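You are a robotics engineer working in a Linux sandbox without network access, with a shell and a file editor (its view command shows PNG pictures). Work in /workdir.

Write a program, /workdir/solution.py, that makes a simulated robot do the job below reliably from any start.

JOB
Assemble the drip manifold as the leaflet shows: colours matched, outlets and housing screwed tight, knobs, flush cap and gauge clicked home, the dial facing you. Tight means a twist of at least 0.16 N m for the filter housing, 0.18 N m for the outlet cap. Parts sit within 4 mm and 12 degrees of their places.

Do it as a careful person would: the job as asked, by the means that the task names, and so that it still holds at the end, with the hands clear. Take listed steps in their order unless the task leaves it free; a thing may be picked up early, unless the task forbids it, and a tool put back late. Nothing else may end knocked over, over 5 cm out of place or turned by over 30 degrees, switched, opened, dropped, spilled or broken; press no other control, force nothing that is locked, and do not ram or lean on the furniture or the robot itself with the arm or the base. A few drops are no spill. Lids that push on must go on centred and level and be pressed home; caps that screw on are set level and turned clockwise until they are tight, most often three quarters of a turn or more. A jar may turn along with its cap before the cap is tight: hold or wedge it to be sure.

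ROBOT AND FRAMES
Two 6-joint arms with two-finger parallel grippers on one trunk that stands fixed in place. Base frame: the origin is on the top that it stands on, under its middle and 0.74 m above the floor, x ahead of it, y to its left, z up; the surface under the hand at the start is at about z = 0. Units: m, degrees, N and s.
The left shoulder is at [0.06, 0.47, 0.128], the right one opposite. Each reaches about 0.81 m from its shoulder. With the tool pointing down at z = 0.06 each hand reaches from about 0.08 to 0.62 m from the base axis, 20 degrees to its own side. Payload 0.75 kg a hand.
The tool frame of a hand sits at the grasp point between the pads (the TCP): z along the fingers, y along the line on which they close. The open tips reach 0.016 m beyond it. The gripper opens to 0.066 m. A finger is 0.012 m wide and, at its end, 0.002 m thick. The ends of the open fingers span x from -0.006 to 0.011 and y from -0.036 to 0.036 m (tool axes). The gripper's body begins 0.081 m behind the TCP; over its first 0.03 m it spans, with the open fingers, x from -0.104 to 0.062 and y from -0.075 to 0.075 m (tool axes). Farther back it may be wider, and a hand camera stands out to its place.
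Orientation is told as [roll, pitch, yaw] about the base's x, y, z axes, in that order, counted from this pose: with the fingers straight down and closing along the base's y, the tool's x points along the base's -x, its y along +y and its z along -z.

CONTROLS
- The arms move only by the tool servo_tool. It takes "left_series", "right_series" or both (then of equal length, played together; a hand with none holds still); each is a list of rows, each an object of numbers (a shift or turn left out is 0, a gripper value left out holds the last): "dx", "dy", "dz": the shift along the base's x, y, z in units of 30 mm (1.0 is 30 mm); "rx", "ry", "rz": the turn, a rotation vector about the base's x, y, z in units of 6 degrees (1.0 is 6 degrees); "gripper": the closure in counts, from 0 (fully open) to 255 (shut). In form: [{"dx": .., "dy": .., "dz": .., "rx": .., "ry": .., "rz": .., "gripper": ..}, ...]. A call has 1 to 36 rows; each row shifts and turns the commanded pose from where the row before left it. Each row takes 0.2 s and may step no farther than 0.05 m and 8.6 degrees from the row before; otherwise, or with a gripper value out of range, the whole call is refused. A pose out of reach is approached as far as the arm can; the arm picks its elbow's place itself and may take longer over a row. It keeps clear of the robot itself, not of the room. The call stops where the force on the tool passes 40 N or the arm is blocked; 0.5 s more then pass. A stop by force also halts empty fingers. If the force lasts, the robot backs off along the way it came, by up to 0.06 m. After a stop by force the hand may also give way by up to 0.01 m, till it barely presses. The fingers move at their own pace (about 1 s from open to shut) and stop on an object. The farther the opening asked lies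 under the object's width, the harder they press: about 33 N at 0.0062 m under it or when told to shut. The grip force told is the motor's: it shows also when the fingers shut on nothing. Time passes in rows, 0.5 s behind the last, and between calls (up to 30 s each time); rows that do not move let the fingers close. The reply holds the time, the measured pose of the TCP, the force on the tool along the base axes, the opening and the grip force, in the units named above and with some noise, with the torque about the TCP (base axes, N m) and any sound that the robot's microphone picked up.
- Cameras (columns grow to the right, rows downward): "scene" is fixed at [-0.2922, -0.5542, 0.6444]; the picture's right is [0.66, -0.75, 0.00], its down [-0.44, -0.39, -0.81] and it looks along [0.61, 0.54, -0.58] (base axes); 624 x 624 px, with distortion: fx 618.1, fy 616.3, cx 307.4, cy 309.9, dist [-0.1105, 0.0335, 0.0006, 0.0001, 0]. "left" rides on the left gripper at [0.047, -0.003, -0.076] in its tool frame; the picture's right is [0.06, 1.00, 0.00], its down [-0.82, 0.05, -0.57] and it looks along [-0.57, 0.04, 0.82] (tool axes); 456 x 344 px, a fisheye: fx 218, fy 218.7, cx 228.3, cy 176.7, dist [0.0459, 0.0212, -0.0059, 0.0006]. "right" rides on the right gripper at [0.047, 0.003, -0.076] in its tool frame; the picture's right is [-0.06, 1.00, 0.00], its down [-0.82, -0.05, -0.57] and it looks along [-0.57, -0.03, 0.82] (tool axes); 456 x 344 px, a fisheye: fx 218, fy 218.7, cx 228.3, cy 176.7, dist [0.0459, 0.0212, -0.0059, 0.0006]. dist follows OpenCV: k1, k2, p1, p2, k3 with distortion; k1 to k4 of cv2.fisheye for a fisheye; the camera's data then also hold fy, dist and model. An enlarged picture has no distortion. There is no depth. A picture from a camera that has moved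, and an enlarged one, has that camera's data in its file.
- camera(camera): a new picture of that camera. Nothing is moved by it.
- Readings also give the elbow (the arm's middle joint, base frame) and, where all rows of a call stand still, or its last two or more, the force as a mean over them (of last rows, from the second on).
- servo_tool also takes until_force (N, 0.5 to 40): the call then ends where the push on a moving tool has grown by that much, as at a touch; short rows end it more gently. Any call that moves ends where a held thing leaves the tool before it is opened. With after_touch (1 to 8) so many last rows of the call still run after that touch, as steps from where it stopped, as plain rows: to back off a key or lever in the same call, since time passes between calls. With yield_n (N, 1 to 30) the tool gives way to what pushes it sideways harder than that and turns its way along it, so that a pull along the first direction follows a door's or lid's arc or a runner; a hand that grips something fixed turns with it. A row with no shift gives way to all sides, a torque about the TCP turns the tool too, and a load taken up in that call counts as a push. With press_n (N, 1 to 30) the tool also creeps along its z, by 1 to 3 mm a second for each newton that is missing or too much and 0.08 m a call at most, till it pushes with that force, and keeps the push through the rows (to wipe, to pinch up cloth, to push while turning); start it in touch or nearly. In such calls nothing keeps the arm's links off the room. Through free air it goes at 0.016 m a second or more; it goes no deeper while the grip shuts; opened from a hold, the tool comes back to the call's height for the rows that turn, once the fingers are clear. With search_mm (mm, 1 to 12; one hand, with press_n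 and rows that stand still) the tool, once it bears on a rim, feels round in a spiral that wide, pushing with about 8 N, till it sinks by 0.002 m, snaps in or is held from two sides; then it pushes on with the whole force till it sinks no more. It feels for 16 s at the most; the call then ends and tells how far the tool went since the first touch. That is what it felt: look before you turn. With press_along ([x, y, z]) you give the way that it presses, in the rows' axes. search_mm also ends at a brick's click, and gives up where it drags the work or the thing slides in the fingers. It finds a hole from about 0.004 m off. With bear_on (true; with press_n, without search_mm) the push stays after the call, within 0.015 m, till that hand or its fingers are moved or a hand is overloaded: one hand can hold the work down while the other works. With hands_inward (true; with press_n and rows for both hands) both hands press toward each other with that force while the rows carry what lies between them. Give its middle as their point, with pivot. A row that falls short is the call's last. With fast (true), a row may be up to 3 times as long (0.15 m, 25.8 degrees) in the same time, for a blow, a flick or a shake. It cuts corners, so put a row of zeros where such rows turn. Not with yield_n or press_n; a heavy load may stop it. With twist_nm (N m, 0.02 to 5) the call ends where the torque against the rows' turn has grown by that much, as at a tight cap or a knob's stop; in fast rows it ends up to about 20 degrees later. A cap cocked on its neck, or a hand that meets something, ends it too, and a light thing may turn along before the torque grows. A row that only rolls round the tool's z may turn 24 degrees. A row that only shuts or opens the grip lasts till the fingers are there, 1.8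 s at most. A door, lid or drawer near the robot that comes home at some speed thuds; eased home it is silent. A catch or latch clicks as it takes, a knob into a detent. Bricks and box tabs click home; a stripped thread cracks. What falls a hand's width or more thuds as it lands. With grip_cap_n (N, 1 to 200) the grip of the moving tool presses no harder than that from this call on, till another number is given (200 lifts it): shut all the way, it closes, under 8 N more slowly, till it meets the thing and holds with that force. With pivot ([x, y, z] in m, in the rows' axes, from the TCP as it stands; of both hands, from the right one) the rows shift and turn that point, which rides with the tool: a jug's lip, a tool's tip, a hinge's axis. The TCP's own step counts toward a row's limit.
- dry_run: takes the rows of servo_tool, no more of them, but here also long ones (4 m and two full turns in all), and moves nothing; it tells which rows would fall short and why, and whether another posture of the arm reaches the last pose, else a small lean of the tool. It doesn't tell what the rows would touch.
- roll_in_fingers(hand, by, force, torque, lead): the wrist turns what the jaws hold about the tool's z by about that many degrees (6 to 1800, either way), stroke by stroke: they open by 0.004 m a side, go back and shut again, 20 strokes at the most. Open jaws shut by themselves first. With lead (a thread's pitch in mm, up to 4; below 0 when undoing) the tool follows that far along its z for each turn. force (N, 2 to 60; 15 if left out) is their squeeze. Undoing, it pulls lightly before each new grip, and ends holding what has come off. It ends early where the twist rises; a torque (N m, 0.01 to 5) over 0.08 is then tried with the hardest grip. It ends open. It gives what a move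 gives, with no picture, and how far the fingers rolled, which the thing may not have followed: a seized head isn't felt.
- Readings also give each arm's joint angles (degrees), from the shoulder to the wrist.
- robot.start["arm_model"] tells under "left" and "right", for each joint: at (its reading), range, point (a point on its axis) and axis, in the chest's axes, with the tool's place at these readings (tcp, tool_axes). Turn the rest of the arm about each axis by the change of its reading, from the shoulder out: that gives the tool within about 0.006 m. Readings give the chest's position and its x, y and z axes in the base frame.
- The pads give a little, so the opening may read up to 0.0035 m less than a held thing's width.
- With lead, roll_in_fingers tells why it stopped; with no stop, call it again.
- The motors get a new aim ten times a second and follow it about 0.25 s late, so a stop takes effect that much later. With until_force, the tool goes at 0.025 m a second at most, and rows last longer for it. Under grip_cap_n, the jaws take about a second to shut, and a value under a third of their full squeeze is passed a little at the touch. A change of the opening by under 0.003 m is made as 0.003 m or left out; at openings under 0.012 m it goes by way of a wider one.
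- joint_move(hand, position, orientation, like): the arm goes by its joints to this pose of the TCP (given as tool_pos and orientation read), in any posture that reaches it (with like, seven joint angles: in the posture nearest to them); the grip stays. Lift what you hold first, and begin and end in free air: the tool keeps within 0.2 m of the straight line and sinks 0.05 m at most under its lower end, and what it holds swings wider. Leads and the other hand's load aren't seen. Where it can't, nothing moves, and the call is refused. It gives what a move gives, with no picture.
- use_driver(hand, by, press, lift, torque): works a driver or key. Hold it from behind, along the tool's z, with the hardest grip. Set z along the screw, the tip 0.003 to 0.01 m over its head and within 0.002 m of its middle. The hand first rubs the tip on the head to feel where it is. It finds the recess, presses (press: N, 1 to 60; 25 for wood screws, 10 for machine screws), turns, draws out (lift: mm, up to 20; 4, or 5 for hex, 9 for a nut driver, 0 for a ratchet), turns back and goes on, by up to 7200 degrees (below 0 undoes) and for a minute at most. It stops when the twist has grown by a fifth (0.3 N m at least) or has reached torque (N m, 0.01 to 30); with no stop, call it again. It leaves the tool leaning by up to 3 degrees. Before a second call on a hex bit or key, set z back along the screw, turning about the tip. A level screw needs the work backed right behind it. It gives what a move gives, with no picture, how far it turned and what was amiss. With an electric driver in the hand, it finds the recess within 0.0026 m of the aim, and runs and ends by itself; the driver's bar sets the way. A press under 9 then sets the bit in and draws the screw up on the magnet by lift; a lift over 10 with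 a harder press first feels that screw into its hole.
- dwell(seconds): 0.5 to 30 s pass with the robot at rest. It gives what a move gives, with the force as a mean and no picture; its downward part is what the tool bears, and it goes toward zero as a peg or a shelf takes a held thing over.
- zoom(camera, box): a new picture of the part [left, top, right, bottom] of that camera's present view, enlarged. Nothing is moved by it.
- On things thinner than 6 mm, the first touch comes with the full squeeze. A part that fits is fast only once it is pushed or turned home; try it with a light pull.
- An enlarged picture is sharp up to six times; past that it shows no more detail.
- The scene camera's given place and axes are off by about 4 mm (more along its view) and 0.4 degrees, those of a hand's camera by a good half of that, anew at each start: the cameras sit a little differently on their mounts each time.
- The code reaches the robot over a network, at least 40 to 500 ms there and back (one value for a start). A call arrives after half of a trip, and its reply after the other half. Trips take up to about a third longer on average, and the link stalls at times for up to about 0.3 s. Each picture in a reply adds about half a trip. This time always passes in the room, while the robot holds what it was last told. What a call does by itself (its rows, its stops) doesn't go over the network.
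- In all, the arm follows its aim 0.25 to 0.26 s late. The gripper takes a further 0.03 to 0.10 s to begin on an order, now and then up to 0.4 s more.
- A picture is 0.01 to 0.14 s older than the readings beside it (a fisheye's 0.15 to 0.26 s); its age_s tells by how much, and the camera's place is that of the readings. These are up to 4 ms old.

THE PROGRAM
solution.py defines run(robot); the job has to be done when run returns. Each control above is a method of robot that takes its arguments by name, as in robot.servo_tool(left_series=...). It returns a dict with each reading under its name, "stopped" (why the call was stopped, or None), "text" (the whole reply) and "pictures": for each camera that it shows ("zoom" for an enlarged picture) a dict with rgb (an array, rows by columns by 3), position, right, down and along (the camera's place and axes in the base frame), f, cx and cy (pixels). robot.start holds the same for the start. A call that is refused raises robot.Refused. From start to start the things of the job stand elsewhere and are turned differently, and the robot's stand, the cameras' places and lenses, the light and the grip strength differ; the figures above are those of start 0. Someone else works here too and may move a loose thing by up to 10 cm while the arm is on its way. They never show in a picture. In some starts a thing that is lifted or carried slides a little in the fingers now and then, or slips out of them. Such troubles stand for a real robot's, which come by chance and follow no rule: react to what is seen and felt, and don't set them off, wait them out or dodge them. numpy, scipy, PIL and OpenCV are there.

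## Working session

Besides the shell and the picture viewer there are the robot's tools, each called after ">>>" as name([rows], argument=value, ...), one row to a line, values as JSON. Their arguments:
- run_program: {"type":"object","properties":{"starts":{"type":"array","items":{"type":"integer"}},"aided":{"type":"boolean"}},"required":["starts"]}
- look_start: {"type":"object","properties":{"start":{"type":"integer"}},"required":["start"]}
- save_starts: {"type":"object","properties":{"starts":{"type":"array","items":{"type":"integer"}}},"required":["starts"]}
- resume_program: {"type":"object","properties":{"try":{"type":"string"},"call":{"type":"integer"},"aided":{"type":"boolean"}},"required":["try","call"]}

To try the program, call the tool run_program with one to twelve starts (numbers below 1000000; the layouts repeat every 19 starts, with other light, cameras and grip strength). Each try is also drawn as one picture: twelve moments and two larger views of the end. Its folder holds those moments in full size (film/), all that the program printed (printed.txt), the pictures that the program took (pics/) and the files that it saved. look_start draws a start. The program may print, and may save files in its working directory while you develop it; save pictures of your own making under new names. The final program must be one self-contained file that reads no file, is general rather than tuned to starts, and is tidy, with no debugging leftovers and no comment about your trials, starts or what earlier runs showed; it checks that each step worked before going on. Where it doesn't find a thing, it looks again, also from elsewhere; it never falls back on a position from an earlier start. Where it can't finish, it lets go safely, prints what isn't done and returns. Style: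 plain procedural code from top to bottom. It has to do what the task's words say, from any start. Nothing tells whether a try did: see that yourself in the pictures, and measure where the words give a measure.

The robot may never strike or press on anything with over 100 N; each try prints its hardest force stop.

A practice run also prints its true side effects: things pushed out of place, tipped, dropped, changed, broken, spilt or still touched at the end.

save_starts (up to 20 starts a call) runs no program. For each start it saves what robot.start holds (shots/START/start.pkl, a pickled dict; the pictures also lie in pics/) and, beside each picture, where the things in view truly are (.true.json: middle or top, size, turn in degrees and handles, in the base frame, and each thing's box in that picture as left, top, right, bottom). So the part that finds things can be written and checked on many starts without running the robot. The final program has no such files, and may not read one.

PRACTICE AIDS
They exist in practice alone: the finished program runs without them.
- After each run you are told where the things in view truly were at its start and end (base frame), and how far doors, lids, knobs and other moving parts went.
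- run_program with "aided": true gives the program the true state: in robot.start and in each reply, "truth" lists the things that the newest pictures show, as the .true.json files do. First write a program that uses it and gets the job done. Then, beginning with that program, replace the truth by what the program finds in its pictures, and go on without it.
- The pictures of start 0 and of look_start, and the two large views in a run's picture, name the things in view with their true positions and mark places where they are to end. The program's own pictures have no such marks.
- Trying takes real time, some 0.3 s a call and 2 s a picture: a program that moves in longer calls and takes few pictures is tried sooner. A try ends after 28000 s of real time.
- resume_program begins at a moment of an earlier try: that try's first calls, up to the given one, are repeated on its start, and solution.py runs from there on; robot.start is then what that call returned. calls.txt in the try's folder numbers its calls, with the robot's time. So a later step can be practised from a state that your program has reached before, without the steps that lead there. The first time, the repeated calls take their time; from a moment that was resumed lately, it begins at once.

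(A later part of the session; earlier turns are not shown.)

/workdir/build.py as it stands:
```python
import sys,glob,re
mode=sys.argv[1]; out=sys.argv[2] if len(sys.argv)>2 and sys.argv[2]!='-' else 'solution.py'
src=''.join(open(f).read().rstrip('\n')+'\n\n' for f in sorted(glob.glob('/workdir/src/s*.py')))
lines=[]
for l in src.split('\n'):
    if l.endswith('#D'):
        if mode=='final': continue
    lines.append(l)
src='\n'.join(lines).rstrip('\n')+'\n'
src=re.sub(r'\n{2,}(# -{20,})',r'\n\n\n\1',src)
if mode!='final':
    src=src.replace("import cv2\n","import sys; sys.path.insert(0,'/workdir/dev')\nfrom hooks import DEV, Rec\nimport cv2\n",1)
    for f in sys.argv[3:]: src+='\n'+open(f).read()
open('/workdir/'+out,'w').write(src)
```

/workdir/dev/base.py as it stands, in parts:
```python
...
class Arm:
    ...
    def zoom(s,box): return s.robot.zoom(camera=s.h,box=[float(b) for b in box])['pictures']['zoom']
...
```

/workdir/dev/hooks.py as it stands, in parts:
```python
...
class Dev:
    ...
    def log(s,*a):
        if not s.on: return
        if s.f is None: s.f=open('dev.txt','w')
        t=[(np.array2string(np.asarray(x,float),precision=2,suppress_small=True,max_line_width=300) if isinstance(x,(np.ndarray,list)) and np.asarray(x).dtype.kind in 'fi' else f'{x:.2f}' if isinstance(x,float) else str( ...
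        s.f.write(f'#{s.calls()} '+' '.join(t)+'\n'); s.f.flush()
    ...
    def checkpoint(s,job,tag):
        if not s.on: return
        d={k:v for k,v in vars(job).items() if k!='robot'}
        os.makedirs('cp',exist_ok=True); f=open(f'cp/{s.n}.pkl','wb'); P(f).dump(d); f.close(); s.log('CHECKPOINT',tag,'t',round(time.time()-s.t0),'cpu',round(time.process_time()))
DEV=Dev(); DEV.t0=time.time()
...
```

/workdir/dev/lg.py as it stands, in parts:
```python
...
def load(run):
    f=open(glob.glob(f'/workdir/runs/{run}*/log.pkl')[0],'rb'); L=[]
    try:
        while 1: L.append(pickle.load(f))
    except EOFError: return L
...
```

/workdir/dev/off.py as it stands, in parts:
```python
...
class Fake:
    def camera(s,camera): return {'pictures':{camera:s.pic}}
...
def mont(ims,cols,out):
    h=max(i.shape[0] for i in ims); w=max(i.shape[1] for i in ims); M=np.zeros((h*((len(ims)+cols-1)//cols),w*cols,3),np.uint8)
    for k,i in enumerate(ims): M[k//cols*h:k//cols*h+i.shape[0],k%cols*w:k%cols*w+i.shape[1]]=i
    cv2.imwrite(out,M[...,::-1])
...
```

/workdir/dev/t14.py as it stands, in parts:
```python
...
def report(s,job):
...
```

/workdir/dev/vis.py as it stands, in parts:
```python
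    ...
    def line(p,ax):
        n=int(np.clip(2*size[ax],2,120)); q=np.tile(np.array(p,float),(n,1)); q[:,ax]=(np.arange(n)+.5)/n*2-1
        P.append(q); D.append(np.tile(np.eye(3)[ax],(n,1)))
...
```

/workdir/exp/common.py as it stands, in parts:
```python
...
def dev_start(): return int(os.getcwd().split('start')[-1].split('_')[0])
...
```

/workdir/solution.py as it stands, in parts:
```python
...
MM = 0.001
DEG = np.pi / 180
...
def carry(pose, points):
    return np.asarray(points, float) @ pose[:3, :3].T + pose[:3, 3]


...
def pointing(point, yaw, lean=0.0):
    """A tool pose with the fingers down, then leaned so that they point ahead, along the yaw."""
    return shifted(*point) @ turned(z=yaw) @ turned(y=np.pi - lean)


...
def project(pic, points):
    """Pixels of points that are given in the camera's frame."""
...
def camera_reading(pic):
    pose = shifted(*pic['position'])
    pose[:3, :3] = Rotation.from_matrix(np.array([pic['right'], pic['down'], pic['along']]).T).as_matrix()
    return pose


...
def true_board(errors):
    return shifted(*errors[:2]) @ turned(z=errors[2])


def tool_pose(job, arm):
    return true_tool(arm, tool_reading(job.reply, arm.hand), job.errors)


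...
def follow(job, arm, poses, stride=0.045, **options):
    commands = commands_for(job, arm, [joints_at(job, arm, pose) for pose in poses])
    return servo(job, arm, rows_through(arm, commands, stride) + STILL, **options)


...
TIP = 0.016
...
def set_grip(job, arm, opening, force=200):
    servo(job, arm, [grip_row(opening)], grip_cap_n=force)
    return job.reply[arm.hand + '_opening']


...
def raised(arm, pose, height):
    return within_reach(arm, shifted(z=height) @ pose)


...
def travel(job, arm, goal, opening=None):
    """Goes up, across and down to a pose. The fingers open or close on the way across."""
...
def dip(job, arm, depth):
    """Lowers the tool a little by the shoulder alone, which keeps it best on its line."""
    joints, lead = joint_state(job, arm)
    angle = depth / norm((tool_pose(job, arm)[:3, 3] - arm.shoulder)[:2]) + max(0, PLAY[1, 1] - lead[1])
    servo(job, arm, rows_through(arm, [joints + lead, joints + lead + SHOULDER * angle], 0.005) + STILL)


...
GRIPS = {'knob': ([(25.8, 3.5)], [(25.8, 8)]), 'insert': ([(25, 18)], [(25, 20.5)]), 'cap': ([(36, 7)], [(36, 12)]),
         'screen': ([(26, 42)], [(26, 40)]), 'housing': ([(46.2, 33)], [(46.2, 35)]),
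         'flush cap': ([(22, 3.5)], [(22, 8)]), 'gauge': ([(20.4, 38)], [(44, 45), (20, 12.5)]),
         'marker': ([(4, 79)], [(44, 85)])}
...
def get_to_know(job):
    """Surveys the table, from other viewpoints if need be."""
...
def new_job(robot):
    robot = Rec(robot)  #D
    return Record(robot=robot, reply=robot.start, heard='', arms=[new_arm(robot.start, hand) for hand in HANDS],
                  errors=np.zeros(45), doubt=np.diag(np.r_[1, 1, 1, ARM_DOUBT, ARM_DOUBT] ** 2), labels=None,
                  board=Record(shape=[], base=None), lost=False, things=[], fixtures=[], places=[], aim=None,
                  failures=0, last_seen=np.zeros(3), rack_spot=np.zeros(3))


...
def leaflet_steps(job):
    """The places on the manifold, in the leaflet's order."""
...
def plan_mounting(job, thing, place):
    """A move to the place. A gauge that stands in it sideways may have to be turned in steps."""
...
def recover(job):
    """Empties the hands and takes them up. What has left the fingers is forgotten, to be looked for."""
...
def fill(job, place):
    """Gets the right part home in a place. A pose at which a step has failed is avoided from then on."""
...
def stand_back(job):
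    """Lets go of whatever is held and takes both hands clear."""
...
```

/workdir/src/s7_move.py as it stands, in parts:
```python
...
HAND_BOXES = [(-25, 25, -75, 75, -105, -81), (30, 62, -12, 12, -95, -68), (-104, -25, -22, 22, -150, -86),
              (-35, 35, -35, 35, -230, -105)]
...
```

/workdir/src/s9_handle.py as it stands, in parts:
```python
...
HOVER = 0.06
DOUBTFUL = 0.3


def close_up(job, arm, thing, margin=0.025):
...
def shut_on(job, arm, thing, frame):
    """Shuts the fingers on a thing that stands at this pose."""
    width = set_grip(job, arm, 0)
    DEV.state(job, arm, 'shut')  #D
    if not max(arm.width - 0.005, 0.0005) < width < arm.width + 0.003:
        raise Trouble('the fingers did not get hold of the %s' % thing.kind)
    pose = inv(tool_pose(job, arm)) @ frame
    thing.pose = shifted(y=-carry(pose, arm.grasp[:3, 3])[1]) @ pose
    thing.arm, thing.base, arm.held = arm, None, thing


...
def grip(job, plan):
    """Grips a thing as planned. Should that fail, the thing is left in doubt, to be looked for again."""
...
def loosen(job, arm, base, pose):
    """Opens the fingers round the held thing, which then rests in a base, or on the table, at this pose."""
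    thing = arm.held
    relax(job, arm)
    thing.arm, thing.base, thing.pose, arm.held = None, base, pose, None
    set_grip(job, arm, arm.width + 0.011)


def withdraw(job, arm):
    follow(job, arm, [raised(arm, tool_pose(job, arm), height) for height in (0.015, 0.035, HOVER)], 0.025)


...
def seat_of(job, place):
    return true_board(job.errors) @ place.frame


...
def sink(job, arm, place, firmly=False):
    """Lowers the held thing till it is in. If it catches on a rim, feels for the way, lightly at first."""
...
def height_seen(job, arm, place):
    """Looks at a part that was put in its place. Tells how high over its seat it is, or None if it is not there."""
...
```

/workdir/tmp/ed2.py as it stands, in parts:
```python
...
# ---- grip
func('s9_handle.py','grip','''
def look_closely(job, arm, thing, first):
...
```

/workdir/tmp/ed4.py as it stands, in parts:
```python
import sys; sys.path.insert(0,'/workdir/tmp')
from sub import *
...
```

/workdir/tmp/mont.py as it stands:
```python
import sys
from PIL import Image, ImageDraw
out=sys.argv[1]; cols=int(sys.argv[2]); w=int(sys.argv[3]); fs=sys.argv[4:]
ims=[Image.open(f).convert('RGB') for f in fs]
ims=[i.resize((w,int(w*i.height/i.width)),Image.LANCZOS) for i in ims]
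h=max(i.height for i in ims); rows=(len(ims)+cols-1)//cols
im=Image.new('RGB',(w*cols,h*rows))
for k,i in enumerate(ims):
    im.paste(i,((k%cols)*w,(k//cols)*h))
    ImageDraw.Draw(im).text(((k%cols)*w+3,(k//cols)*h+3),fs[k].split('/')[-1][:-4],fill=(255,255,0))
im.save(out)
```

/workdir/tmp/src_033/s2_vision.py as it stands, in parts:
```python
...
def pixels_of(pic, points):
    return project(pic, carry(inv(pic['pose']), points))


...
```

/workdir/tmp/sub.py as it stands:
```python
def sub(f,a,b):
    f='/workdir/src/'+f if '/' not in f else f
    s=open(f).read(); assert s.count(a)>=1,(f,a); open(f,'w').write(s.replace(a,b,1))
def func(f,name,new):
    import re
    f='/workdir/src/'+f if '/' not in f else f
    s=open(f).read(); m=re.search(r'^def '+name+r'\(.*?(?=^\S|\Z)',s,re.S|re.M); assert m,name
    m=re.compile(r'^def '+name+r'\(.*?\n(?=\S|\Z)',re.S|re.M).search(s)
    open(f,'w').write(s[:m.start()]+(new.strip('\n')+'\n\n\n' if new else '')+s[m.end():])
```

```bash
cd /workdir && python - <<'E'
import sys; sys.path.insert(0,'/workdir/tmp')
from sub import *
sub('s9_handle.py',"width = set_grip(job, arm, 0)\n","width = set_grip(job, arm, 0, SQUEEZE.get(thing.kind, 200))\n")
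sub('s9_handle.py',"DOUBTFUL = 0.3\n","DOUBTFUL = 0.3\nSQUEEZE = {'screen': 12}      # N, for what is too thin for the full grip\n")
E
cat > exp/e12.py <<'E'
def run(robot):
    job=new_job(robot); get_to_know(job); job.places=leaflet_steps(job); DEV.checkpoint(job,'STEP 0 knob')
    arm=job.arms[1]
    if dev_start()%2==0:
      for k,yaw in enumerate((-61,29)):
        travel(job,arm,pointing((0.2,-0.27,0.2),yaw*DEG),0.03)
        r=job.robot.camera(camera='scene')['pictures']['scene']; c=project(dict(r,model=None),carry(inv(camera_reading(r)),tool_pose(job,arm)@np.array([0,0,-.07,1]))[:3] if 0 else carry(inv(camera_reading(r)),carry(tool_pose(job,arm),(0,0,-.07))))
        z=job.robot.zoom(camera='scene',box=np.r_[c-115,c+115].tolist())['pictures']['zoom']
        pickle.dump((dict(z),tool_pose(job,arm)),open(f'hand{k}.pkl','wb'))
    place=job.places[12]
    SQUEEZE['screen']=12
    try: fill(job,place)
    except Trouble as t: print(t); return
    thing=place.thing; V=[(42,200),(43,200),(41,200),(44,200),(40,200),(42,12),(43,12),(41,12),(44,12),(46,200),(38,200)]
    if dev_start()%2: V=V[5:9]+V[:5]+V[9:]
    for tips,force in V:
        GRIPS['screen']=([(26,tips)],[(26,40)]); SQUEEZE['screen']=force
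        try:
            plan=plan_mounting(job,thing,place); arm=plan.arm; grip(job,plan); w=job.reply[arm.hand+'_opening']; place.frame=inv(true_board(job.errors))@plan.end
            follow(job,arm,[raised(arm,tool_pose(job,arm),.008)],.02); sink(job,arm,place)
            tip=(tool_pose(job,arm)[2,3]-TIP-seat_of(job,place)[2,3])/MM; w2=job.reply[arm.hand+'_opening']
            loosen(job,arm,job.board,place.frame); h=height_seen(job,arm,place); out=[h]
            for k in range(3):
                if h is not None and h<.004: break
                if k<2: set_grip(job,arm,0,12); set_grip(job,arm,.037)
                else: dip(job,arm,.003); set_grip(job,arm,.05)
                h=height_seen(job,arm,place); out.append(h)
            DEV.log('RESULT',tips,force,'tip',tip,'open',w/MM,w2/MM,[None if x is None else round(x/MM,1) for x in out]); withdraw(job,arm)
        except Trouble as t:
            DEV.log('RESULT trouble',t); recover(job); break
    stand_back(job)
E
python build.py dev solution.py exp/common.py exp/e12.py
```

```text
(no output)
```

>>> run_program(starts=[25,27,28,30])

```text
start 25: the program ran to its end; ended at 209 s after 134 calls; force stops 0; side effects: drip screen on the floor; picture: runs/034_start25/film.png
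truly, at the start (base frame, m): drip manifold middle [0.384, 0.036, 0.039], turned -90.0 degrees; filter screen middle [0.39, 0.42, 0.029], turned -110.0 degrees; flow insert middle [0.202, -0.142, 0.013], turned 159.0 degrees; line marker middle [0.385, -0.297, 0.056], turned -89.0 degrees; flow insert middle [0.15, 0.213, 0.013], turned 104.0 degrees; line marker middle [0.477, -0.295, 0.056], turned -89.0 degrees; flow insert middle [0.196, 0.108, 0.013], turned 169.0 degrees; line marker middle [0.339, -0.298, 0.056], turned -89.0 degrees; flow insert middle [0.229, 0.318, 0.013], turned -103.0 degrees; line marker middle [0.431, -0.296, 0.056], turned -89.0 degrees; filter housing middle [0.219, 0.419, 0.025], turned -102.0 degrees; flush cap middle [0.274, 0.117, 0.008], turned -87.0 degrees; pressure gauge middle [0.122, 0.306, 0.01], turned 143.0 degrees; outlet cap middle [0.067, 0.219, 0.021], turned 160.0 degrees; valve knob middle [0.256, -0.147, 0.008], turned -158.0 degrees; outlet cap middle [0.264, 0.044, 0.021], turned -109.0 degrees
truly, at the end (base frame, m): drip manifold middle [0.384, 0.036, 0.039], turned -90.0 degrees; flow insert middle [0.202, -0.142, 0.013], turned 159.0 degrees; line marker middle [0.385, -0.297, 0.056], turned -89.0 degrees; line marker middle [0.477, -0.295, 0.056], turned -89.0 degrees; line marker middle [0.339, -0.298, 0.056], turned -89.0 degrees; flow insert middle [0.229, 0.318, 0.013], turned -103.0 degrees; line marker middle [0.431, -0.296, 0.056], turned -89.0 degrees; filter housing middle [0.219, 0.419, 0.025], turned -102.0 degrees; flush cap middle [0.274, 0.117, 0.008], turned -87.0 degrees; pressure gauge middle [0.122, 0.306, 0.01], turned 143.0 degrees; valve knob middle [0.256, -0.147, 0.008],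 turned -158.0 degrees; outlet cap middle [0.264, 0.044, 0.021], turned -109.0 degrees; valve knob middle [0.21, -0.291, 0.008], turned 155.0 degrees; outlet cap middle [0.132, -0.002, 0.021], turned -122.0 degrees; valve knob middle [0.131, -0.127, 0.008], turned -146.0 degrees; outlet cap middle [0.217, -0.062, 0.021], turned -30.0 degrees

start 27: the program ran to its end; ended at 216 s after 153 calls; force stops 0; side effects: none; picture: runs/034_start27/film.png
truly, at the start (base frame, m): drip manifold middle [0.367, 0.038, 0.039], turned -90.0 degrees; filter screen middle [0.218, 0.165, 0.029], turned -34.0 degrees; flow insert middle [0.117, 0.172, 0.013], turned 124.0 degrees; line marker middle [0.308, -0.231, 0.056], turned -86.0 degrees; flow insert middle [0.249, 0.45, 0.013], turned 170.0 degrees; line marker middle [0.4, -0.225, 0.056], turned -86.0 degrees; flow insert middle [0.103, 0.121, 0.013], turned 106.0 degrees; line marker middle [0.262, -0.234, 0.056], turned -86.0 degrees; flow insert middle [0.088, 0.293, 0.013], turned -70.0 degrees; line marker middle [0.354, -0.228, 0.056], turned -86.0 degrees; filter housing middle [0.456, 0.335, 0.025], turned -97.0 degrees; flush cap middle [0.17, 0.373, 0.008], turned -43.0 degrees; pressure gauge middle [0.001, 0.166, 0.01], turned -13.0 degrees; outlet cap middle [0.246, 0.075, 0.021], turned 43.0 degrees; valve knob middle [0.099, 0.073, 0.008], turned -90.0 degrees; outlet cap middle [0.353, 0.348, 0.021], turned 149.0 degrees
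truly, at the end (base frame, m): drip manifold middle [0.367, 0.038, 0.039], turned -90.0 degrees; filter screen middle [0.275, 0.399, 0.013], turned -88.0 degrees; flow insert middle [0.117, 0.172, 0.013], turned 124.0 degrees; line marker middle [0.308, -0.231, 0.056], turned -86.0 degrees; flow insert middle [0.249, 0.45, 0.013], turned 170.0 degrees; line marker middle [0.4, -0.225, 0.056], turned -86.0 degrees; flow insert middle [0.103, 0.121, 0.013], turned 106.0 degrees; line marker middle [0.262, -0.234, 0.056], turned -86.0 degrees; flow insert middle [0.088, 0.293, 0.013], turned -70.0 degrees; line marker middle [0.354, -0.228, 0.056], turned -86.0 degrees; filter housing middle [0.456, 0.335, 0.025], turned -97.0 degrees; flush cap middle [0.17, 0.373, 0.008], turned -43.0 degrees; pressure gauge middle [0.001, 0.166, 0.01], turned -13.0 degrees; outlet cap middle [0.246, 0.075, 0.021], turned 43.0 degrees; valve knob middle [0.099, 0.073, 0.008], turned -90.0 degrees; outlet cap middle [0.353, 0.348, 0.021], turned 149.0 degrees

start 28: the program ran to its end; ended at 313 s after 241 calls; force stops 0; side effects: none; picture: runs/034_start28/film.png
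truly, at the start (base frame, m): drip manifold middle [0.434, -0.014, 0.039], turned -90.0 degrees; filter screen middle [0.264, 0.038, 0.029], turned -149.0 degrees; flow insert middle [0.274, -0.022, 0.013], turned 84.0 degrees; line marker middle [0.363, -0.331, 0.056], turned -94.0 degrees; flow insert middle [0.106, 0.194, 0.013], turned 8.0 degrees; line marker middle [0.455, -0.338, 0.056], turned -94.0 degrees; flow insert middle [0.218, -0.345, 0.013], turned -93.0 degrees; line marker middle [0.317, -0.328, 0.056], turned -94.0 degrees; flow insert middle [0.207, 0.295, 0.013], turned -5.0 degrees; line marker middle [0.409, -0.334, 0.056], turned -94.0 degrees; filter housing middle [0.381, 0.282, 0.025], turned -108.0 degrees; flush cap middle [0.219, 0.118, 0.008], turned 83.0 degrees; pressure gauge middle [0.497, 0.283, 0.01], turned 106.0 degrees; outlet cap middle [0.216, -0.074, 0.021], turned -87.0 degrees; valve knob middle [0.268, 0.093, 0.008], turned 45.0 degrees; outlet cap middle [0.417, 0.368, 0.021], turned 44.0 degrees
truly, at the end (base frame, m): drip manifold middle [0.434, -0.014, 0.039], turned -90.0 degrees; filter screen middle [0.445, 0.133, 0.087], turned -88.0 degrees; flow insert middle [0.274, -0.022, 0.013], turned 84.0 degrees; line marker middle [0.363, -0.331, 0.056], turned -94.0 degrees; flow insert middle [0.106, 0.194, 0.013], turned 8.0 degrees; line marker middle [0.455, -0.338, 0.056], turned -94.0 degrees; flow insert middle [0.218, -0.345, 0.013], turned -93.0 degrees; line marker middle [0.317, -0.328, 0.056], turned -94.0 degrees; flow insert middle [0.207, 0.295, 0.013], turned -5.0 degrees; line marker middle [0.409, -0.334, 0.056], turned -94.0 degrees; filter housing middle [0.381, 0.282, 0.025], turned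 -108.0 degrees; flush cap middle [0.219, 0.118, 0.008], turned 83.0 degrees; pressure gauge middle [0.497, 0.283, 0.01], turned 106.0 degrees; outlet cap middle [0.216, -0.074, 0.021], turned -87.0 degrees; valve knob middle [0.268, 0.093, 0.008], turned 45.0 degrees; outlet cap middle [0.417, 0.368, 0.021], turned 44.0 degrees

start 30: the program ran to its end; ended at 367 s after 258 calls; force stops 0; side effects: none; picture: runs/034_start30/film.png
truly, at the start (base frame, m): drip manifold middle [0.365, -0.009, 0.039], turned -90.0 degrees; filter screen middle [0.307, 0.332, 0.029], turned -48.0 degrees; flow insert middle [0.238, -0.044, 0.013], turned -36.0 degrees; line marker middle [0.32, -0.373, 0.056], turned -93.0 degrees; flow insert middle [0.394, 0.249, 0.013], turned 4.0 degrees; line marker middle [0.412, -0.379, 0.056], turned -93.0 degrees; flow insert middle [0.307, -0.301, 0.013], turned 22.0 degrees; line marker middle [0.274, -0.371, 0.056], turned -93.0 degrees; flow insert middle [0.137, 0.299, 0.013], turned -29.0 degrees; line marker middle [0.366, -0.376, 0.056], turned -93.0 degrees; filter housing middle [0.381, 0.352, 0.025], turned -79.0 degrees; flush cap middle [0.159, -0.069, 0.008], turned 120.0 degrees; pressure gauge middle [0.229, 0.255, 0.01], turned -131.0 degrees; outlet cap middle [0.243, -0.171, 0.021], turned 110.0 degrees; valve knob middle [0.118, -0.222, 0.008], turned -105.0 degrees; outlet cap middle [0.129, 0.11, 0.021], turned -46.0 degrees
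truly, at the end (base frame, m): drip manifold middle [0.365, -0.009, 0.039], turned -90.0 degrees; filter screen middle [0.376, 0.137, 0.087], turned -15.0 degrees; flow insert middle [0.238, -0.044, 0.013], turned -36.0 degrees; line marker middle [0.32, -0.373, 0.056], turned -93.0 degrees; flow insert middle [0.394, 0.249, 0.013], turned 4.0 degrees; line marker middle [0.412, -0.379, 0.056], turned -93.0 degrees; flow insert middle [0.307, -0.301, 0.013], turned 22.0 degrees; line marker middle [0.274, -0.371, 0.056], turned -93.0 degrees; flow insert middle [0.137, 0.299, 0.013], turned -29.0 degrees; line marker middle [0.366, -0.376, 0.056], turned -93.0 degrees; filter housing middle [0.381, 0.352, 0.025], turned -79.0 degrees; flush cap middle [0.159, -0.069, 0.008], turned 120.0 degrees; pressure gauge middle [0.229, 0.255, 0.01], turned -131.0 degrees; outlet cap middle [0.243, -0.171, 0.021], turned 110.0 degrees; valve knob middle [0.118, -0.222, 0.008], turned -105.0 degrees; outlet cap middle [0.129, 0.11, 0.021], turned -46.0 degrees
```

```bash
cd /workdir; for s in 25 27 28 30; do echo == $s; grep -E "RESULT|TROUBLE|reply" runs/034_start$s/dev.txt | cut -c1-170; done; cd dev; python - <<'E'
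from t14 import *
for s in (25,27,28,30):
    f=sorted(glob.glob(f'/workdir/runs/034_start{s}/cp/*.pkl'),key=lambda f:int(f.split('/')[-1][:-4]))[0]; print(s,f[-7:],end=' '); report(s,SimpleNamespace(**pickle.load(open(f,'rb'))))
ims=[]
for k in (0,1):
    z,tool=pickle.load(open(f'/workdir/runs/034_start28/hand{k}.pkl','rb')); z['pose']=camera_reading(z); im=np.clip(z['rgb']*1.6,0,255).astype(np.uint8); ims.append(im.copy())
    for x0,x1,y0,y1,z0,z1 in HAND_BOXES:
        C=np.array([(x,y,zz) for x in (x0,x1) for y in (y0,y1) for zz in (z0,z1)])*MM; P=pixels_of(z,carry(tool,C)).round().astype(int)
        for i in range(8):
            for b in (1,2,4):
                if not i&b: cv2.line(im,tuple(map(int,P[i])),tuple(map(int,P[i|b])),(255,255,0),1)
    ims.append(im)
mont(ims,2,'/workdir/tmp/m.png')
E
```

```text
== 25
#95 RESULT 42 12 tip 39.63 open 24.50 24.00 [-0.3]
#108 RESULT 43 12 tip 44.59 open 24.70 24.70 [-0.1]
#121 RESULT 41 12 tip 41.69 open 25.00 24.70 [3.7]
#122    reply: None | heard thud []
#126    reply: None | heard thud, thud, thud []
#128 RESULT trouble the fingers did not get hold of the screen
== 27
#93 RESULT 42 12 tip 41.58 open 25.00 24.50 [None, np.float64(-0.2)]
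#114 RESULT 43 12 tip 46.94 open 24.50 24.50 [None, None, None, np.float64(-0.5)]
#127 RESULT 41 12 tip 40.04 open 24.70 24.70 [-0.4]
#140 RESULT 44 12 tip 42.83 open 25.20 25.00 [2.9]
#141    reply: None | heard thud []
#147 RESULT trouble the fingers did not get hold of the screen
== 28
#101 RESULT 42 200 tip 42.73 open 24.90 24.90 [-0.2]
#114 RESULT 43 200 tip 44.13 open 24.90 24.90 [0.]
#126 RESULT 41 200 tip 43.93 open 24.90 24.90 [-0.5]
#140 RESULT 44 200 tip 44.00 open 24.90 24.90 [-0.3]
#155 RESULT 40 200 tip 38.80 open 24.10 24.10 [-0.4]
#168 RESULT 42 12 tip 46.58 open 25.30 25.30 [-0.]
#181 RESULT 43 12 tip 44.27 open 25.30 25.30 [-0.4]
#197 RESULT 41 12 tip 38.57 open 24.50 24.50 [-0.2]
#210 RESULT 44 12 tip 47.63 open 25.30 25.30 [-0.2]
#223 RESULT 46 200 tip 46.68 open 25.10 24.90 [-0.4]
#236 RESULT 38 200 tip 37.47 open 24.10 24.10 [-0.2]
== 30
#107 RESULT 42 200 tip 45.83 open 23.50 23.50 [None, None, None, np.float64(-0.1)]
#120 RESULT 43 200 tip 44.40 open 24.40 24.40 [-0.4]
#136 RESULT 41 200 tip 42.86 open 23.80 23.50 [-0.4]
#150 RESULT 44 200 tip 42.16 open 24.10 24.10 [-0.5]
#162 RESULT 40 200 tip 40.59 open 23.50 23.50 [-0.]
#174 RESULT 42 12 tip 47.03 open 24.60 24.60 [-0.4]
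#195 RESULT 43 12 tip 43.85 open 24.10 23.80 [None, None, None, np.float64(-0.3)]
#210 RESULT 41 12 tip 39.77 open 24.10 24.10 [-0.5]
#223 RESULT 44 12 tip 42.41 open 24.60 24.60 [-0.3]
#238 RESULT 46 200 tip 44.82 open 24.10 24.10 [0.]
#253 RESULT 38 200 tip 41.26 open 23.50 23.50 [None, np.float64(-0.5)]
25 /56.pkl err 1.4 2.7 min trust 0.84 | 
27 /56.pkl err 2.1 4.0 min trust 0.83 | 
28 /56.pkl err 2.3 7.0 min trust 0.89 | 
30 /56.pkl err 2.2 5.0 min trust 0.79 | COUNT gauge 2: [0.3  0.46]/90/0.58
```

View /workdir/tmp/m.png

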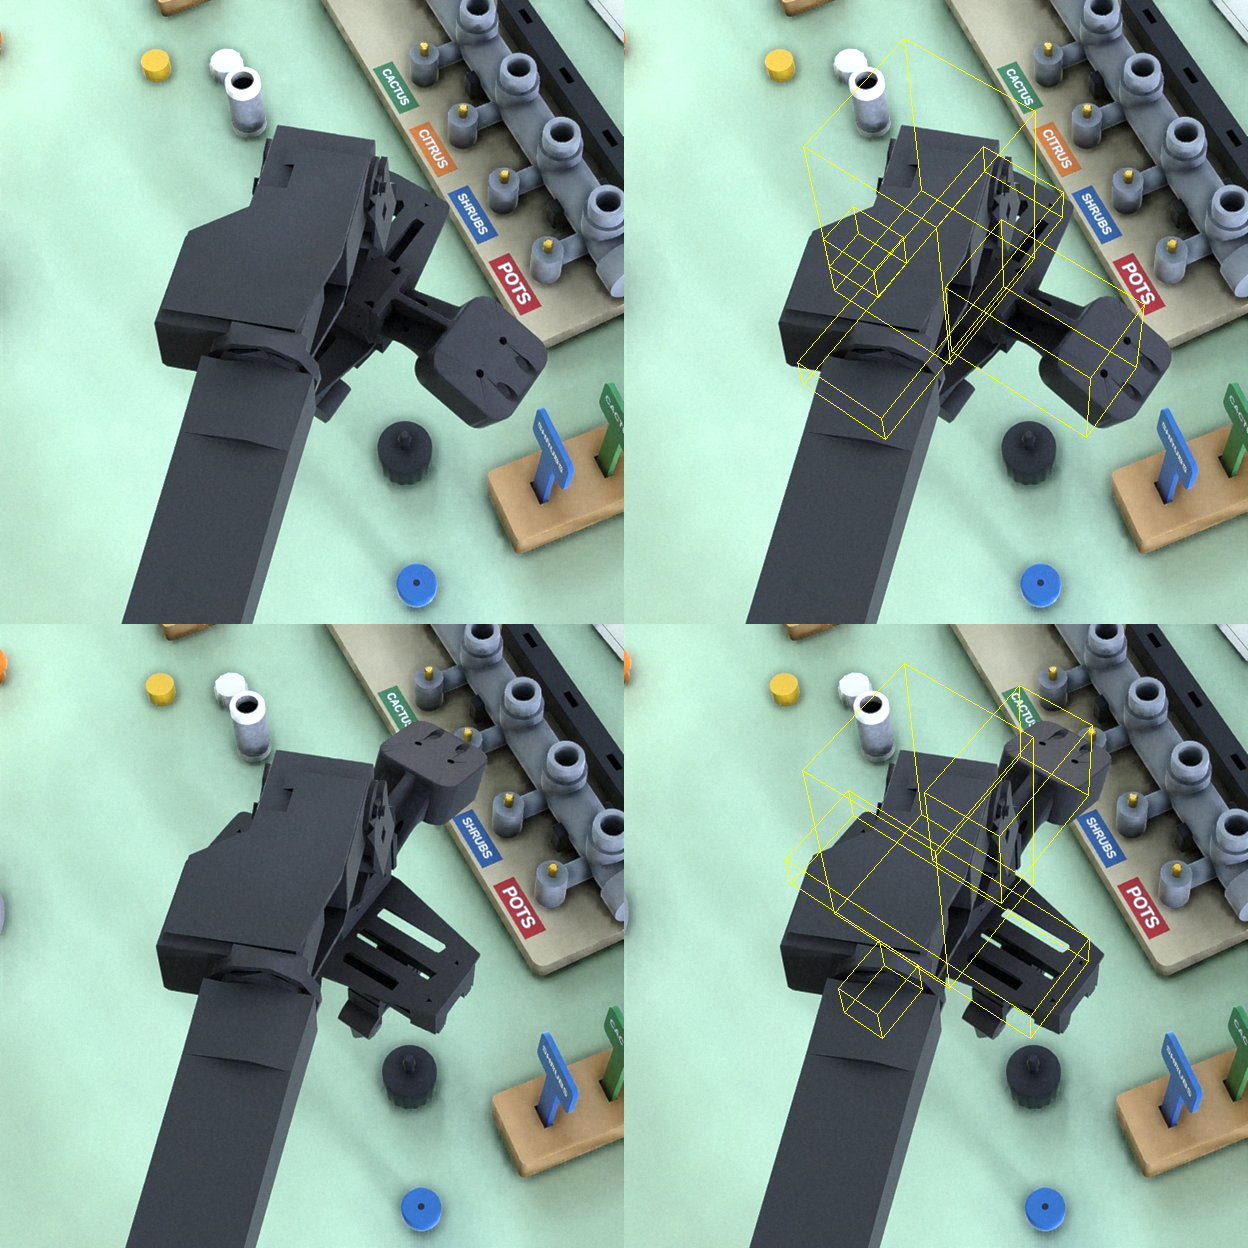

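```bash
cd /workdir && ls runs/034_start25/ov | tail -12 | tr '\n' ' '; ls runs/034_start27/ov | grep check | tr '\n' ' '; python tmp/mont.py tmp/m.png 4 390 runs/034_start25/ov/0108_check* runs/034_start25/ov/0121_check* runs/034_start27/ov/0140_check* $(ls runs/034_start27/ov/01[01]*_check* | head -4) runs/034_start30/ov/$(ls runs/034_start30/ov | grep check | sed -n 2p); grep -E "^#(1[01][0-9]|12[0-2]) " runs/034_start25/dev.txt | tail -22 | cut -c1-190
```

```text
0082_check_screen.jpg 0085_board.jpg 0085_hover_screen.jpg 0095_check_screen.jpg 0098_board.jpg 0098_hover_screen.jpg 0108_check_screen.jpg 0111_board.jpg 0111_hover_screen.jpg 0121_check_screen.jpg 0124_board.jpg 0124_hover_screen.jpg 0077_check_screen.jpg 0090_check_screen.jpg 0093_check_screen.jpg 0105_check_screen.jpg 0108_check_screen.jpg 0111_check_screen.jpg 0114_check_screen.jpg 0127_check_screen.jpg 0140_check_screen.jpg #101 board left match 0.78 226 surprise 0.67 move [0.26 0.02 0.19] [0.01 0.02 0.  ]
#101 miss [-0.75 -0.17 -1.71] [-0.04  0.07 -0.07]
#102 shut t 165.30 F [ 1.61 -1.92  5.1 ] T [-0.16 -0.04  0.01] open 24.70 10.00
#104 dip [ 2.13 -0.25  6.22] aim 6.17 t 168.20 F [-10.    7.5  -2.1] T [-0.02  0.05 -0.01] open 24.70 9.30
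#105 sunk [ 2.41 -0.33  1.68] t 169.40 F [-9.9  8.  -1.7] T [ 0.    0.04 -0.02] open 24.70 9.20
#108 board left match 0.76 235 surprise 1.40 move [-0.05  0.34  0.3 ] [-0.06  0.04 -0.05]
#108 check 0.79 111 [ 0.    0.06 -0.13 -0.15  0.16  0.  ]
#108 RESULT 43 12 tip 44.59 open 24.70 24.70 [-0.1]
#109 TAKE None screen left [0.4  0.18 0.06] cost 0.02 tilts 0.00 0.00 room 12.00 t 173.40
#111 board left match 0.82 334 surprise 0.90 move [-0.43 -0.06 -0.27] [ 0.01  0.03 -0.01]
#112 board left match 0.81 237 surprise 1.98 move [0.25 0.44 0.23] [-0.03 -0.01 -0.02]
#112 miss [  0.97   2.03 -56.21] [-0.2  -0.31  0.43]
#114 board left match 0.78 217 surprise 1.26 move [ 0.53 -0.11  0.25] [-0.06  0.03  0.  ]
#114 miss [ 0.77 -1.21 -0.89] [-0.06 -0.41 -0.49]
#115 shut t 180.80 F [ 1.19 -1.3   4.83] T [0.14 0.31 0.  ] open 25.00 9.70
#117 dip [0.9  0.54 3.25] aim 2.94 t 184.40 F [-7.5  7.7 -1.5] T [-0.16 -0.03  0.  ] open 24.70 10.10
#118 sunk [0.81 1.05 0.82] t 185.60 F [-1.6  2.3  2.9] T [0.19 0.28 0.02] open 24.70 9.60
#121 board left match 0.45 145 surprise 0.92 move [-0.31  0.08  0.06] [ 0.02 -0.01 -0.04]
#121 check 0.67 103 [ 0.33 -1.44  3.69  4.41  0.98 -0.  ]
#121 RESULT 41 12 tip 41.69 open 25.00 24.70 [3.7]
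#122    reply: None | heard thud []
#122 TAKE None screen left [0.4  0.18 0.06] cost 0.02 tilts 0.00 0.00 room 12.00 t 190.50
```

View /workdir/tmp/m.png

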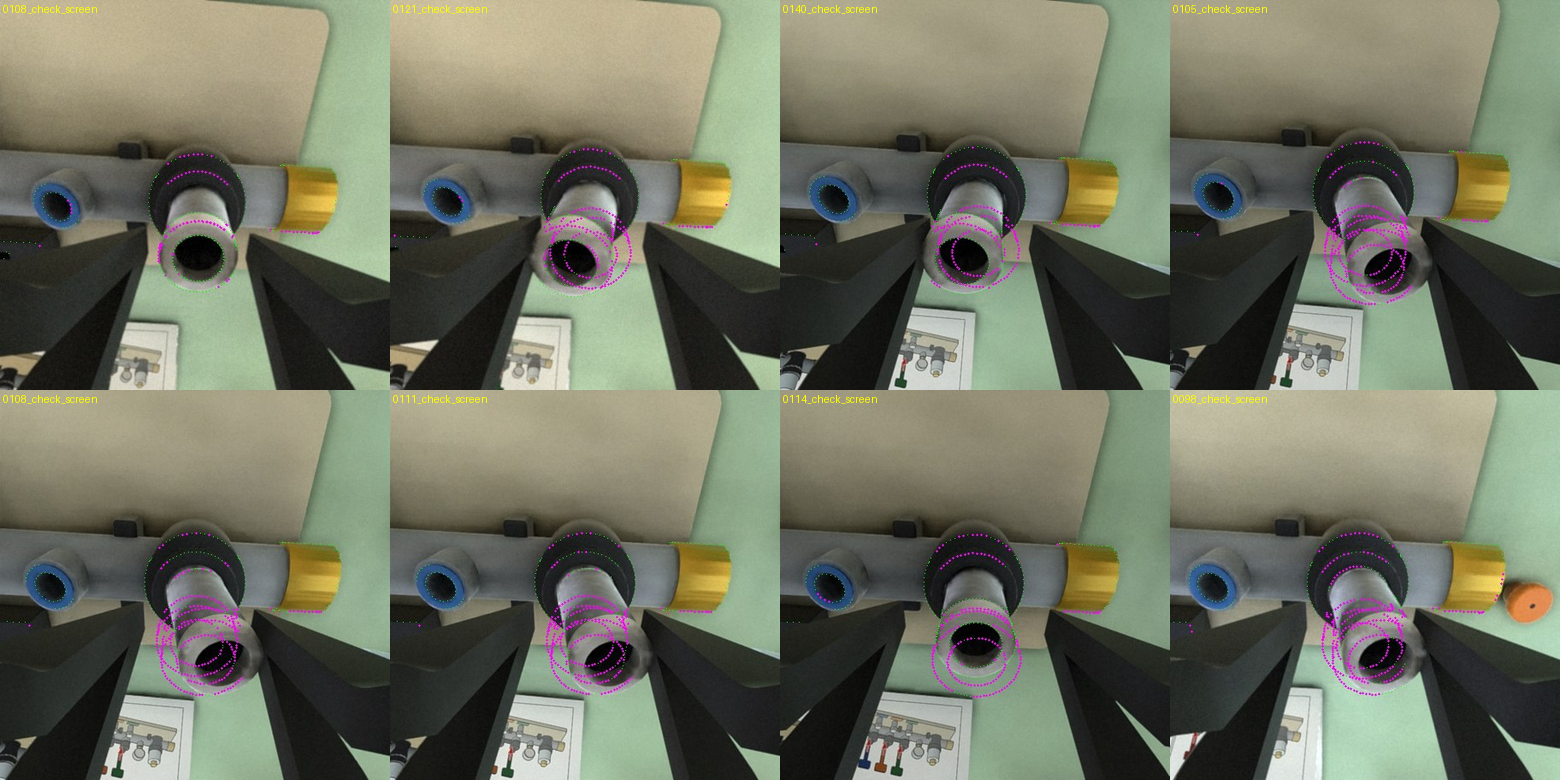

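```bash
cd /workdir && cat > exp/e13.py <<'E'
def run(robot):
    job=new_job(robot); get_to_know(job); job.places=leaflet_steps(job); DEV.checkpoint(job,'STEP 0 knob')
    place=job.places[12]; SQUEEZE['screen']=200; GRIPS['screen']=([(26,51)],[(26,40)])
    try: fill(job,place)
    except Trouble as t: print(t); return
    thing=place.thing; V=[(51,200),(34,200),(52,200),(30,200)]*3+[(43,200)]*5
    for tips,force in V:
        GRIPS['screen']=([(26,tips)],[(26,40)]); SQUEEZE['screen']=force
        try:
            plan=plan_mounting(job,thing,place); arm=plan.arm; grip(job,plan); w=job.reply[arm.hand+'_opening']; place.frame=inv(true_board(job.errors))@plan.end
            follow(job,arm,[raised(arm,tool_pose(job,arm),.008)],.02); sink(job,arm,place)
            tip=(tool_pose(job,arm)[2,3]-TIP-seat_of(job,place)[2,3])/MM; w2=job.reply[arm.hand+'_opening']
            loosen(job,arm,job.board,place.frame); h=height_seen(job,arm,place); out=[h]
            for k in range(2):
                if h is not None and h<.0012: break
                if k: dip(job,arm,.003)
                set_grip(job,arm,.056+.01*k)
                h=height_seen(job,arm,place); out.append(h)
            DEV.log('RESULT',tips,force,'tip',tip,'open',w/MM,w2/MM,[None if x is None else round(float(x)/MM,1) for x in out]); withdraw(job,arm)
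        except Trouble as t:
            DEV.log('RESULT trouble',t); recover(job); break
    stand_back(job)
E
python build.py dev solution.py exp/common.py exp/e13.py
```

```text
(no output)
```

>>> run_program(starts=[25,27,30])

```text
start 25: the program ran to its end; ended at 406 s after 310 calls; force stops 0; side effects: none; picture: runs/035_start25/film.png
truly, at the start (base frame, m): drip manifold middle [0.384, 0.036, 0.039], turned -90.0 degrees; filter screen middle [0.39, 0.42, 0.029], turned -110.0 degrees; flow insert middle [0.202, -0.142, 0.013], turned 159.0 degrees; line marker middle [0.385, -0.297, 0.056], turned -89.0 degrees; flow insert middle [0.15, 0.213, 0.013], turned 104.0 degrees; line marker middle [0.477, -0.295, 0.056], turned -89.0 degrees; flow insert middle [0.196, 0.108, 0.013], turned 169.0 degrees; line marker middle [0.339, -0.298, 0.056], turned -89.0 degrees; flow insert middle [0.229, 0.318, 0.013], turned -103.0 degrees; line marker middle [0.431, -0.296, 0.056], turned -89.0 degrees; filter housing middle [0.219, 0.419, 0.025], turned -102.0 degrees; flush cap middle [0.274, 0.117, 0.008], turned -87.0 degrees; pressure gauge middle [0.122, 0.306, 0.01], turned 143.0 degrees; outlet cap middle [0.067, 0.219, 0.021], turned 160.0 degrees; valve knob middle [0.256, -0.147, 0.008], turned -158.0 degrees; outlet cap middle [0.264, 0.044, 0.021], turned -109.0 degrees
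truly, at the end (base frame, m): drip manifold middle [0.384, 0.036, 0.039], turned -90.0 degrees; filter screen middle [0.395, 0.182, 0.087], turned -105.0 degrees; flow insert middle [0.202, -0.142, 0.013], turned 159.0 degrees; line marker middle [0.385, -0.297, 0.056], turned -89.0 degrees; line marker middle [0.477, -0.295, 0.056], turned -89.0 degrees; line marker middle [0.339, -0.298, 0.056], turned -89.0 degrees; flow insert middle [0.229, 0.318, 0.013], turned -103.0 degrees; line marker middle [0.431, -0.296, 0.056], turned -89.0 degrees; filter housing middle [0.219, 0.419, 0.025], turned -102.0 degrees; flush cap middle [0.274, 0.117, 0.008], turned -87.0 degrees; pressure gauge middle [0.122, 0.306, 0.01], turned 143.0 degrees; valve knob middle [0.256, -0.147, 0.008], turned -158.0 degrees; outlet cap middle [0.264, 0.044, 0.021], turned -109.0 degrees; valve knob middle [0.21, -0.291, 0.008], turned 155.0 degrees; outlet cap middle [0.132, -0.002, 0.021], turned -122.0 degrees; valve knob middle [0.131, -0.127, 0.008], turned -146.0 degrees

start 27: the program ran to its end; ended at 376 s after 307 calls; force stops 0; side effects: none; picture: runs/035_start27/film.png
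truly, at the start (base frame, m): drip manifold middle [0.367, 0.038, 0.039], turned -90.0 degrees; filter screen middle [0.218, 0.165, 0.029], turned -34.0 degrees; flow insert middle [0.117, 0.172, 0.013], turned 124.0 degrees; line marker middle [0.308, -0.231, 0.056], turned -86.0 degrees; flow insert middle [0.249, 0.45, 0.013], turned 170.0 degrees; line marker middle [0.4, -0.225, 0.056], turned -86.0 degrees; flow insert middle [0.103, 0.121, 0.013], turned 106.0 degrees; line marker middle [0.262, -0.234, 0.056], turned -86.0 degrees; flow insert middle [0.088, 0.293, 0.013], turned -70.0 degrees; line marker middle [0.354, -0.228, 0.056], turned -86.0 degrees; filter housing middle [0.456, 0.335, 0.025], turned -97.0 degrees; flush cap middle [0.17, 0.373, 0.008], turned -43.0 degrees; pressure gauge middle [0.001, 0.166, 0.01], turned -13.0 degrees; outlet cap middle [0.246, 0.075, 0.021], turned 43.0 degrees; valve knob middle [0.099, 0.073, 0.008], turned -90.0 degrees; outlet cap middle [0.353, 0.348, 0.021], turned 149.0 degrees
truly, at the end (base frame, m): drip manifold middle [0.367, 0.038, 0.039], turned -90.0 degrees; filter screen middle [0.377, 0.184, 0.087], turned 13.0 degrees; flow insert middle [0.117, 0.172, 0.013], turned 124.0 degrees; line marker middle [0.308, -0.231, 0.056], turned -86.0 degrees; flow insert middle [0.249, 0.45, 0.013], turned 170.0 degrees; line marker middle [0.4, -0.225, 0.056], turned -86.0 degrees; flow insert middle [0.103, 0.121, 0.013], turned 106.0 degrees; line marker middle [0.262, -0.234, 0.056], turned -86.0 degrees; flow insert middle [0.088, 0.293, 0.013], turned -70.0 degrees; line marker middle [0.354, -0.228, 0.056], turned -86.0 degrees; filter housing middle [0.456, 0.335, 0.025], turned -97.0 degrees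; flush cap middle [0.17, 0.373, 0.008], turned -43.0 degrees; pressure gauge middle [0.001, 0.166, 0.01], turned -13.0 degrees; outlet cap middle [0.246, 0.075, 0.021], turned 43.0 degrees; valve knob middle [0.099, 0.073, 0.008], turned -90.0 degrees; outlet cap middle [0.353, 0.348, 0.021], turned 149.0 degrees

start 30: the program ran to its end; ended at 455 s after 321 calls; force stops 0; side effects: none; picture: runs/035_start30/film.png
truly, at the start (base frame, m): drip manifold middle [0.365, -0.009, 0.039], turned -90.0 degrees; filter screen middle [0.307, 0.332, 0.029], turned -48.0 degrees; flow insert middle [0.238, -0.044, 0.013], turned -36.0 degrees; line marker middle [0.32, -0.373, 0.056], turned -93.0 degrees; flow insert middle [0.394, 0.249, 0.013], turned 4.0 degrees; line marker middle [0.412, -0.379, 0.056], turned -93.0 degrees; flow insert middle [0.307, -0.301, 0.013], turned 22.0 degrees; line marker middle [0.274, -0.371, 0.056], turned -93.0 degrees; flow insert middle [0.137, 0.299, 0.013], turned -29.0 degrees; line marker middle [0.366, -0.376, 0.056], turned -93.0 degrees; filter housing middle [0.381, 0.352, 0.025], turned -79.0 degrees; flush cap middle [0.159, -0.069, 0.008], turned 120.0 degrees; pressure gauge middle [0.229, 0.255, 0.01], turned -131.0 degrees; outlet cap middle [0.243, -0.171, 0.021], turned 110.0 degrees; valve knob middle [0.118, -0.222, 0.008], turned -105.0 degrees; outlet cap middle [0.129, 0.11, 0.021], turned -46.0 degrees
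truly, at the end (base frame, m): drip manifold middle [0.365, -0.009, 0.039], turned -90.0 degrees; filter screen middle [0.376, 0.137, 0.087], turned -16.0 degrees; flow insert middle [0.238, -0.044, 0.013], turned -36.0 degrees; line marker middle [0.32, -0.373, 0.056], turned -93.0 degrees; flow insert middle [0.394, 0.249, 0.013], turned 4.0 degrees; line marker middle [0.412, -0.379, 0.056], turned -93.0 degrees; flow insert middle [0.307, -0.301, 0.013], turned 22.0 degrees; line marker middle [0.274, -0.371, 0.056], turned -93.0 degrees; flow insert middle [0.137, 0.299, 0.013], turned -29.0 degrees; line marker middle [0.366, -0.376, 0.056], turned -93.0 degrees; filter housing middle [0.381, 0.352, 0.025], turned -79.0 degrees; flush cap middle [0.159, -0.069, 0.008], turned 120.0 degrees; pressure gauge middle [0.229, 0.255, 0.01], turned -131.0 degrees; outlet cap middle [0.243, -0.171, 0.021], turned 110.0 degrees; valve knob middle [0.118, -0.222, 0.008], turned -105.0 degrees; outlet cap middle [0.129, 0.11, 0.021], turned -46.0 degrees
```

```bash
cd /workdir; for s in 25 27 30; do echo == $s; grep -E "RESULT|TROUBLE|reply" runs/035_start$s/dev.txt | cut -c1-170; done
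```

```text
== 25
#91 RESULT 51 200 tip 52.32 open 24.70 24.70 [0.2]
#107 RESULT 34 200 tip 33.90 open 23.50 23.50 [-0.4]
#120 RESULT 52 200 tip 52.90 open 24.50 24.50 [-0.2]
#135 RESULT 30 200 tip 30.54 open 23.50 23.50 [-0.3]
#147 RESULT 51 200 tip 56.34 open 24.20 24.20 [-0.1]
#160 RESULT 34 200 tip 32.56 open 23.50 23.50 [-0.2]
#173 RESULT 52 200 tip 51.64 open 24.50 24.50 [-0.2]
#188 RESULT 30 200 tip 35.46 open 23.50 23.50 [-0.6]
#201 RESULT 51 200 tip 54.17 open 24.20 24.20 [0.1]
#215 RESULT 34 200 tip 34.05 open 24.00 23.50 [-0.6]
#228 RESULT 52 200 tip 53.06 open 24.20 24.20 [-0.1]
#241 RESULT 30 200 tip 29.98 open 23.80 23.80 [-0.6]
#254 RESULT 43 200 tip 44.65 open 24.20 24.20 [-0.3]
#267 RESULT 43 200 tip 45.12 open 24.20 24.20 [-0.2]
#280 RESULT 43 200 tip 42.40 open 24.20 24.20 [-0.2]
#292 RESULT 43 200 tip 46.84 open 24.00 24.00 [-0.4]
#305 RESULT 43 200 tip 45.30 open 24.20 24.20 [0.1]
== 27
#89 RESULT 51 200 tip 50.91 open 24.80 24.80 [-0.4]
#104 RESULT 34 200 tip 33.60 open 23.90 23.90 [-0.4]
#117 RESULT 52 200 tip 53.05 open 24.70 24.70 [0.]
#131 RESULT 30 200 tip 28.25 open 23.90 23.60 [-0.4]
#144 RESULT 51 200 tip 54.34 open 24.10 24.10 [0.1]
#159 RESULT 34 200 tip 36.73 open 23.60 23.60 [-0.2]
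#172 RESULT 52 200 tip 53.65 open 24.10 24.10 [-0.1]
#184 RESULT 30 200 tip 33.17 open 23.20 23.20 [-0.4]
#197 RESULT 51 200 tip 51.12 open 24.50 24.50 [-0.]
#210 RESULT 34 200 tip 32.90 open 23.60 23.60 [-0.3]
#224 RESULT 52 200 tip 50.13 open 24.50 24.50 [-0.4]
#237 RESULT 30 200 tip 30.67 open 23.40 23.40 [-0.7]
#250 RESULT 43 200 tip 40.45 open 23.60 23.60 [-0.4]
#263 RESULT 43 200 tip 43.67 open 24.30 24.30 [-0.3]
#275 RESULT 43 200 tip 50.01 open 24.10 24.10 [0.]
#289 RESULT 43 200 tip 40.68 open 23.60 23.40 [-0.1]
#302 RESULT 43 200 tip 41.12 open 23.60 23.60 [-0.1]
== 30
#88 RESULT 51 200 tip 52.16 open 24.40 24.40 [-0.3]
#100 RESULT 34 200 tip 38.14 open 23.80 23.80 [-0.3]
#115 RESULT 52 200 tip 50.10 open 24.40 24.40 [-0.1]
#131 RESULT 30 200 tip 32.81 open 23.50 23.50 [-0.6]
#146 RESULT 51 200 tip 50.99 open 24.10 24.10 [-0.3]
#158 RESULT 34 200 tip 39.04 open 23.50 23.50 [-0.1]
#171 RESULT 52 200 tip 53.24 open 24.40 24.40 [-0.2]
#187 RESULT 30 200 tip 28.38 open 23.50 23.50 [-0.5]
#200 RESULT 51 200 tip 48.95 open 24.40 24.40 [-0.2]
#216 RESULT 34 200 tip 34.89 open 23.50 23.50 [-0.3]
#231 RESULT 52 200 tip 48.52 open 24.40 24.40 [-0.4]
#244 RESULT 30 200 tip 30.50 open 23.80 23.80 [-0.7]
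#259 RESULT 43 200 tip 45.78 open 24.40 24.40 [-0.2]
#271 RESULT 43 200 tip 47.35 open 24.10 24.10 [-0.1]
#287 RESULT 43 200 tip 41.67 open 24.40 24.40 [-0.3]
#302 RESULT 43 200 tip 42.85 open 24.10 24.10 [-0.3]
#316 RESULT 43 200 tip 42.66 open 24.40 24.40 [-0.]
```

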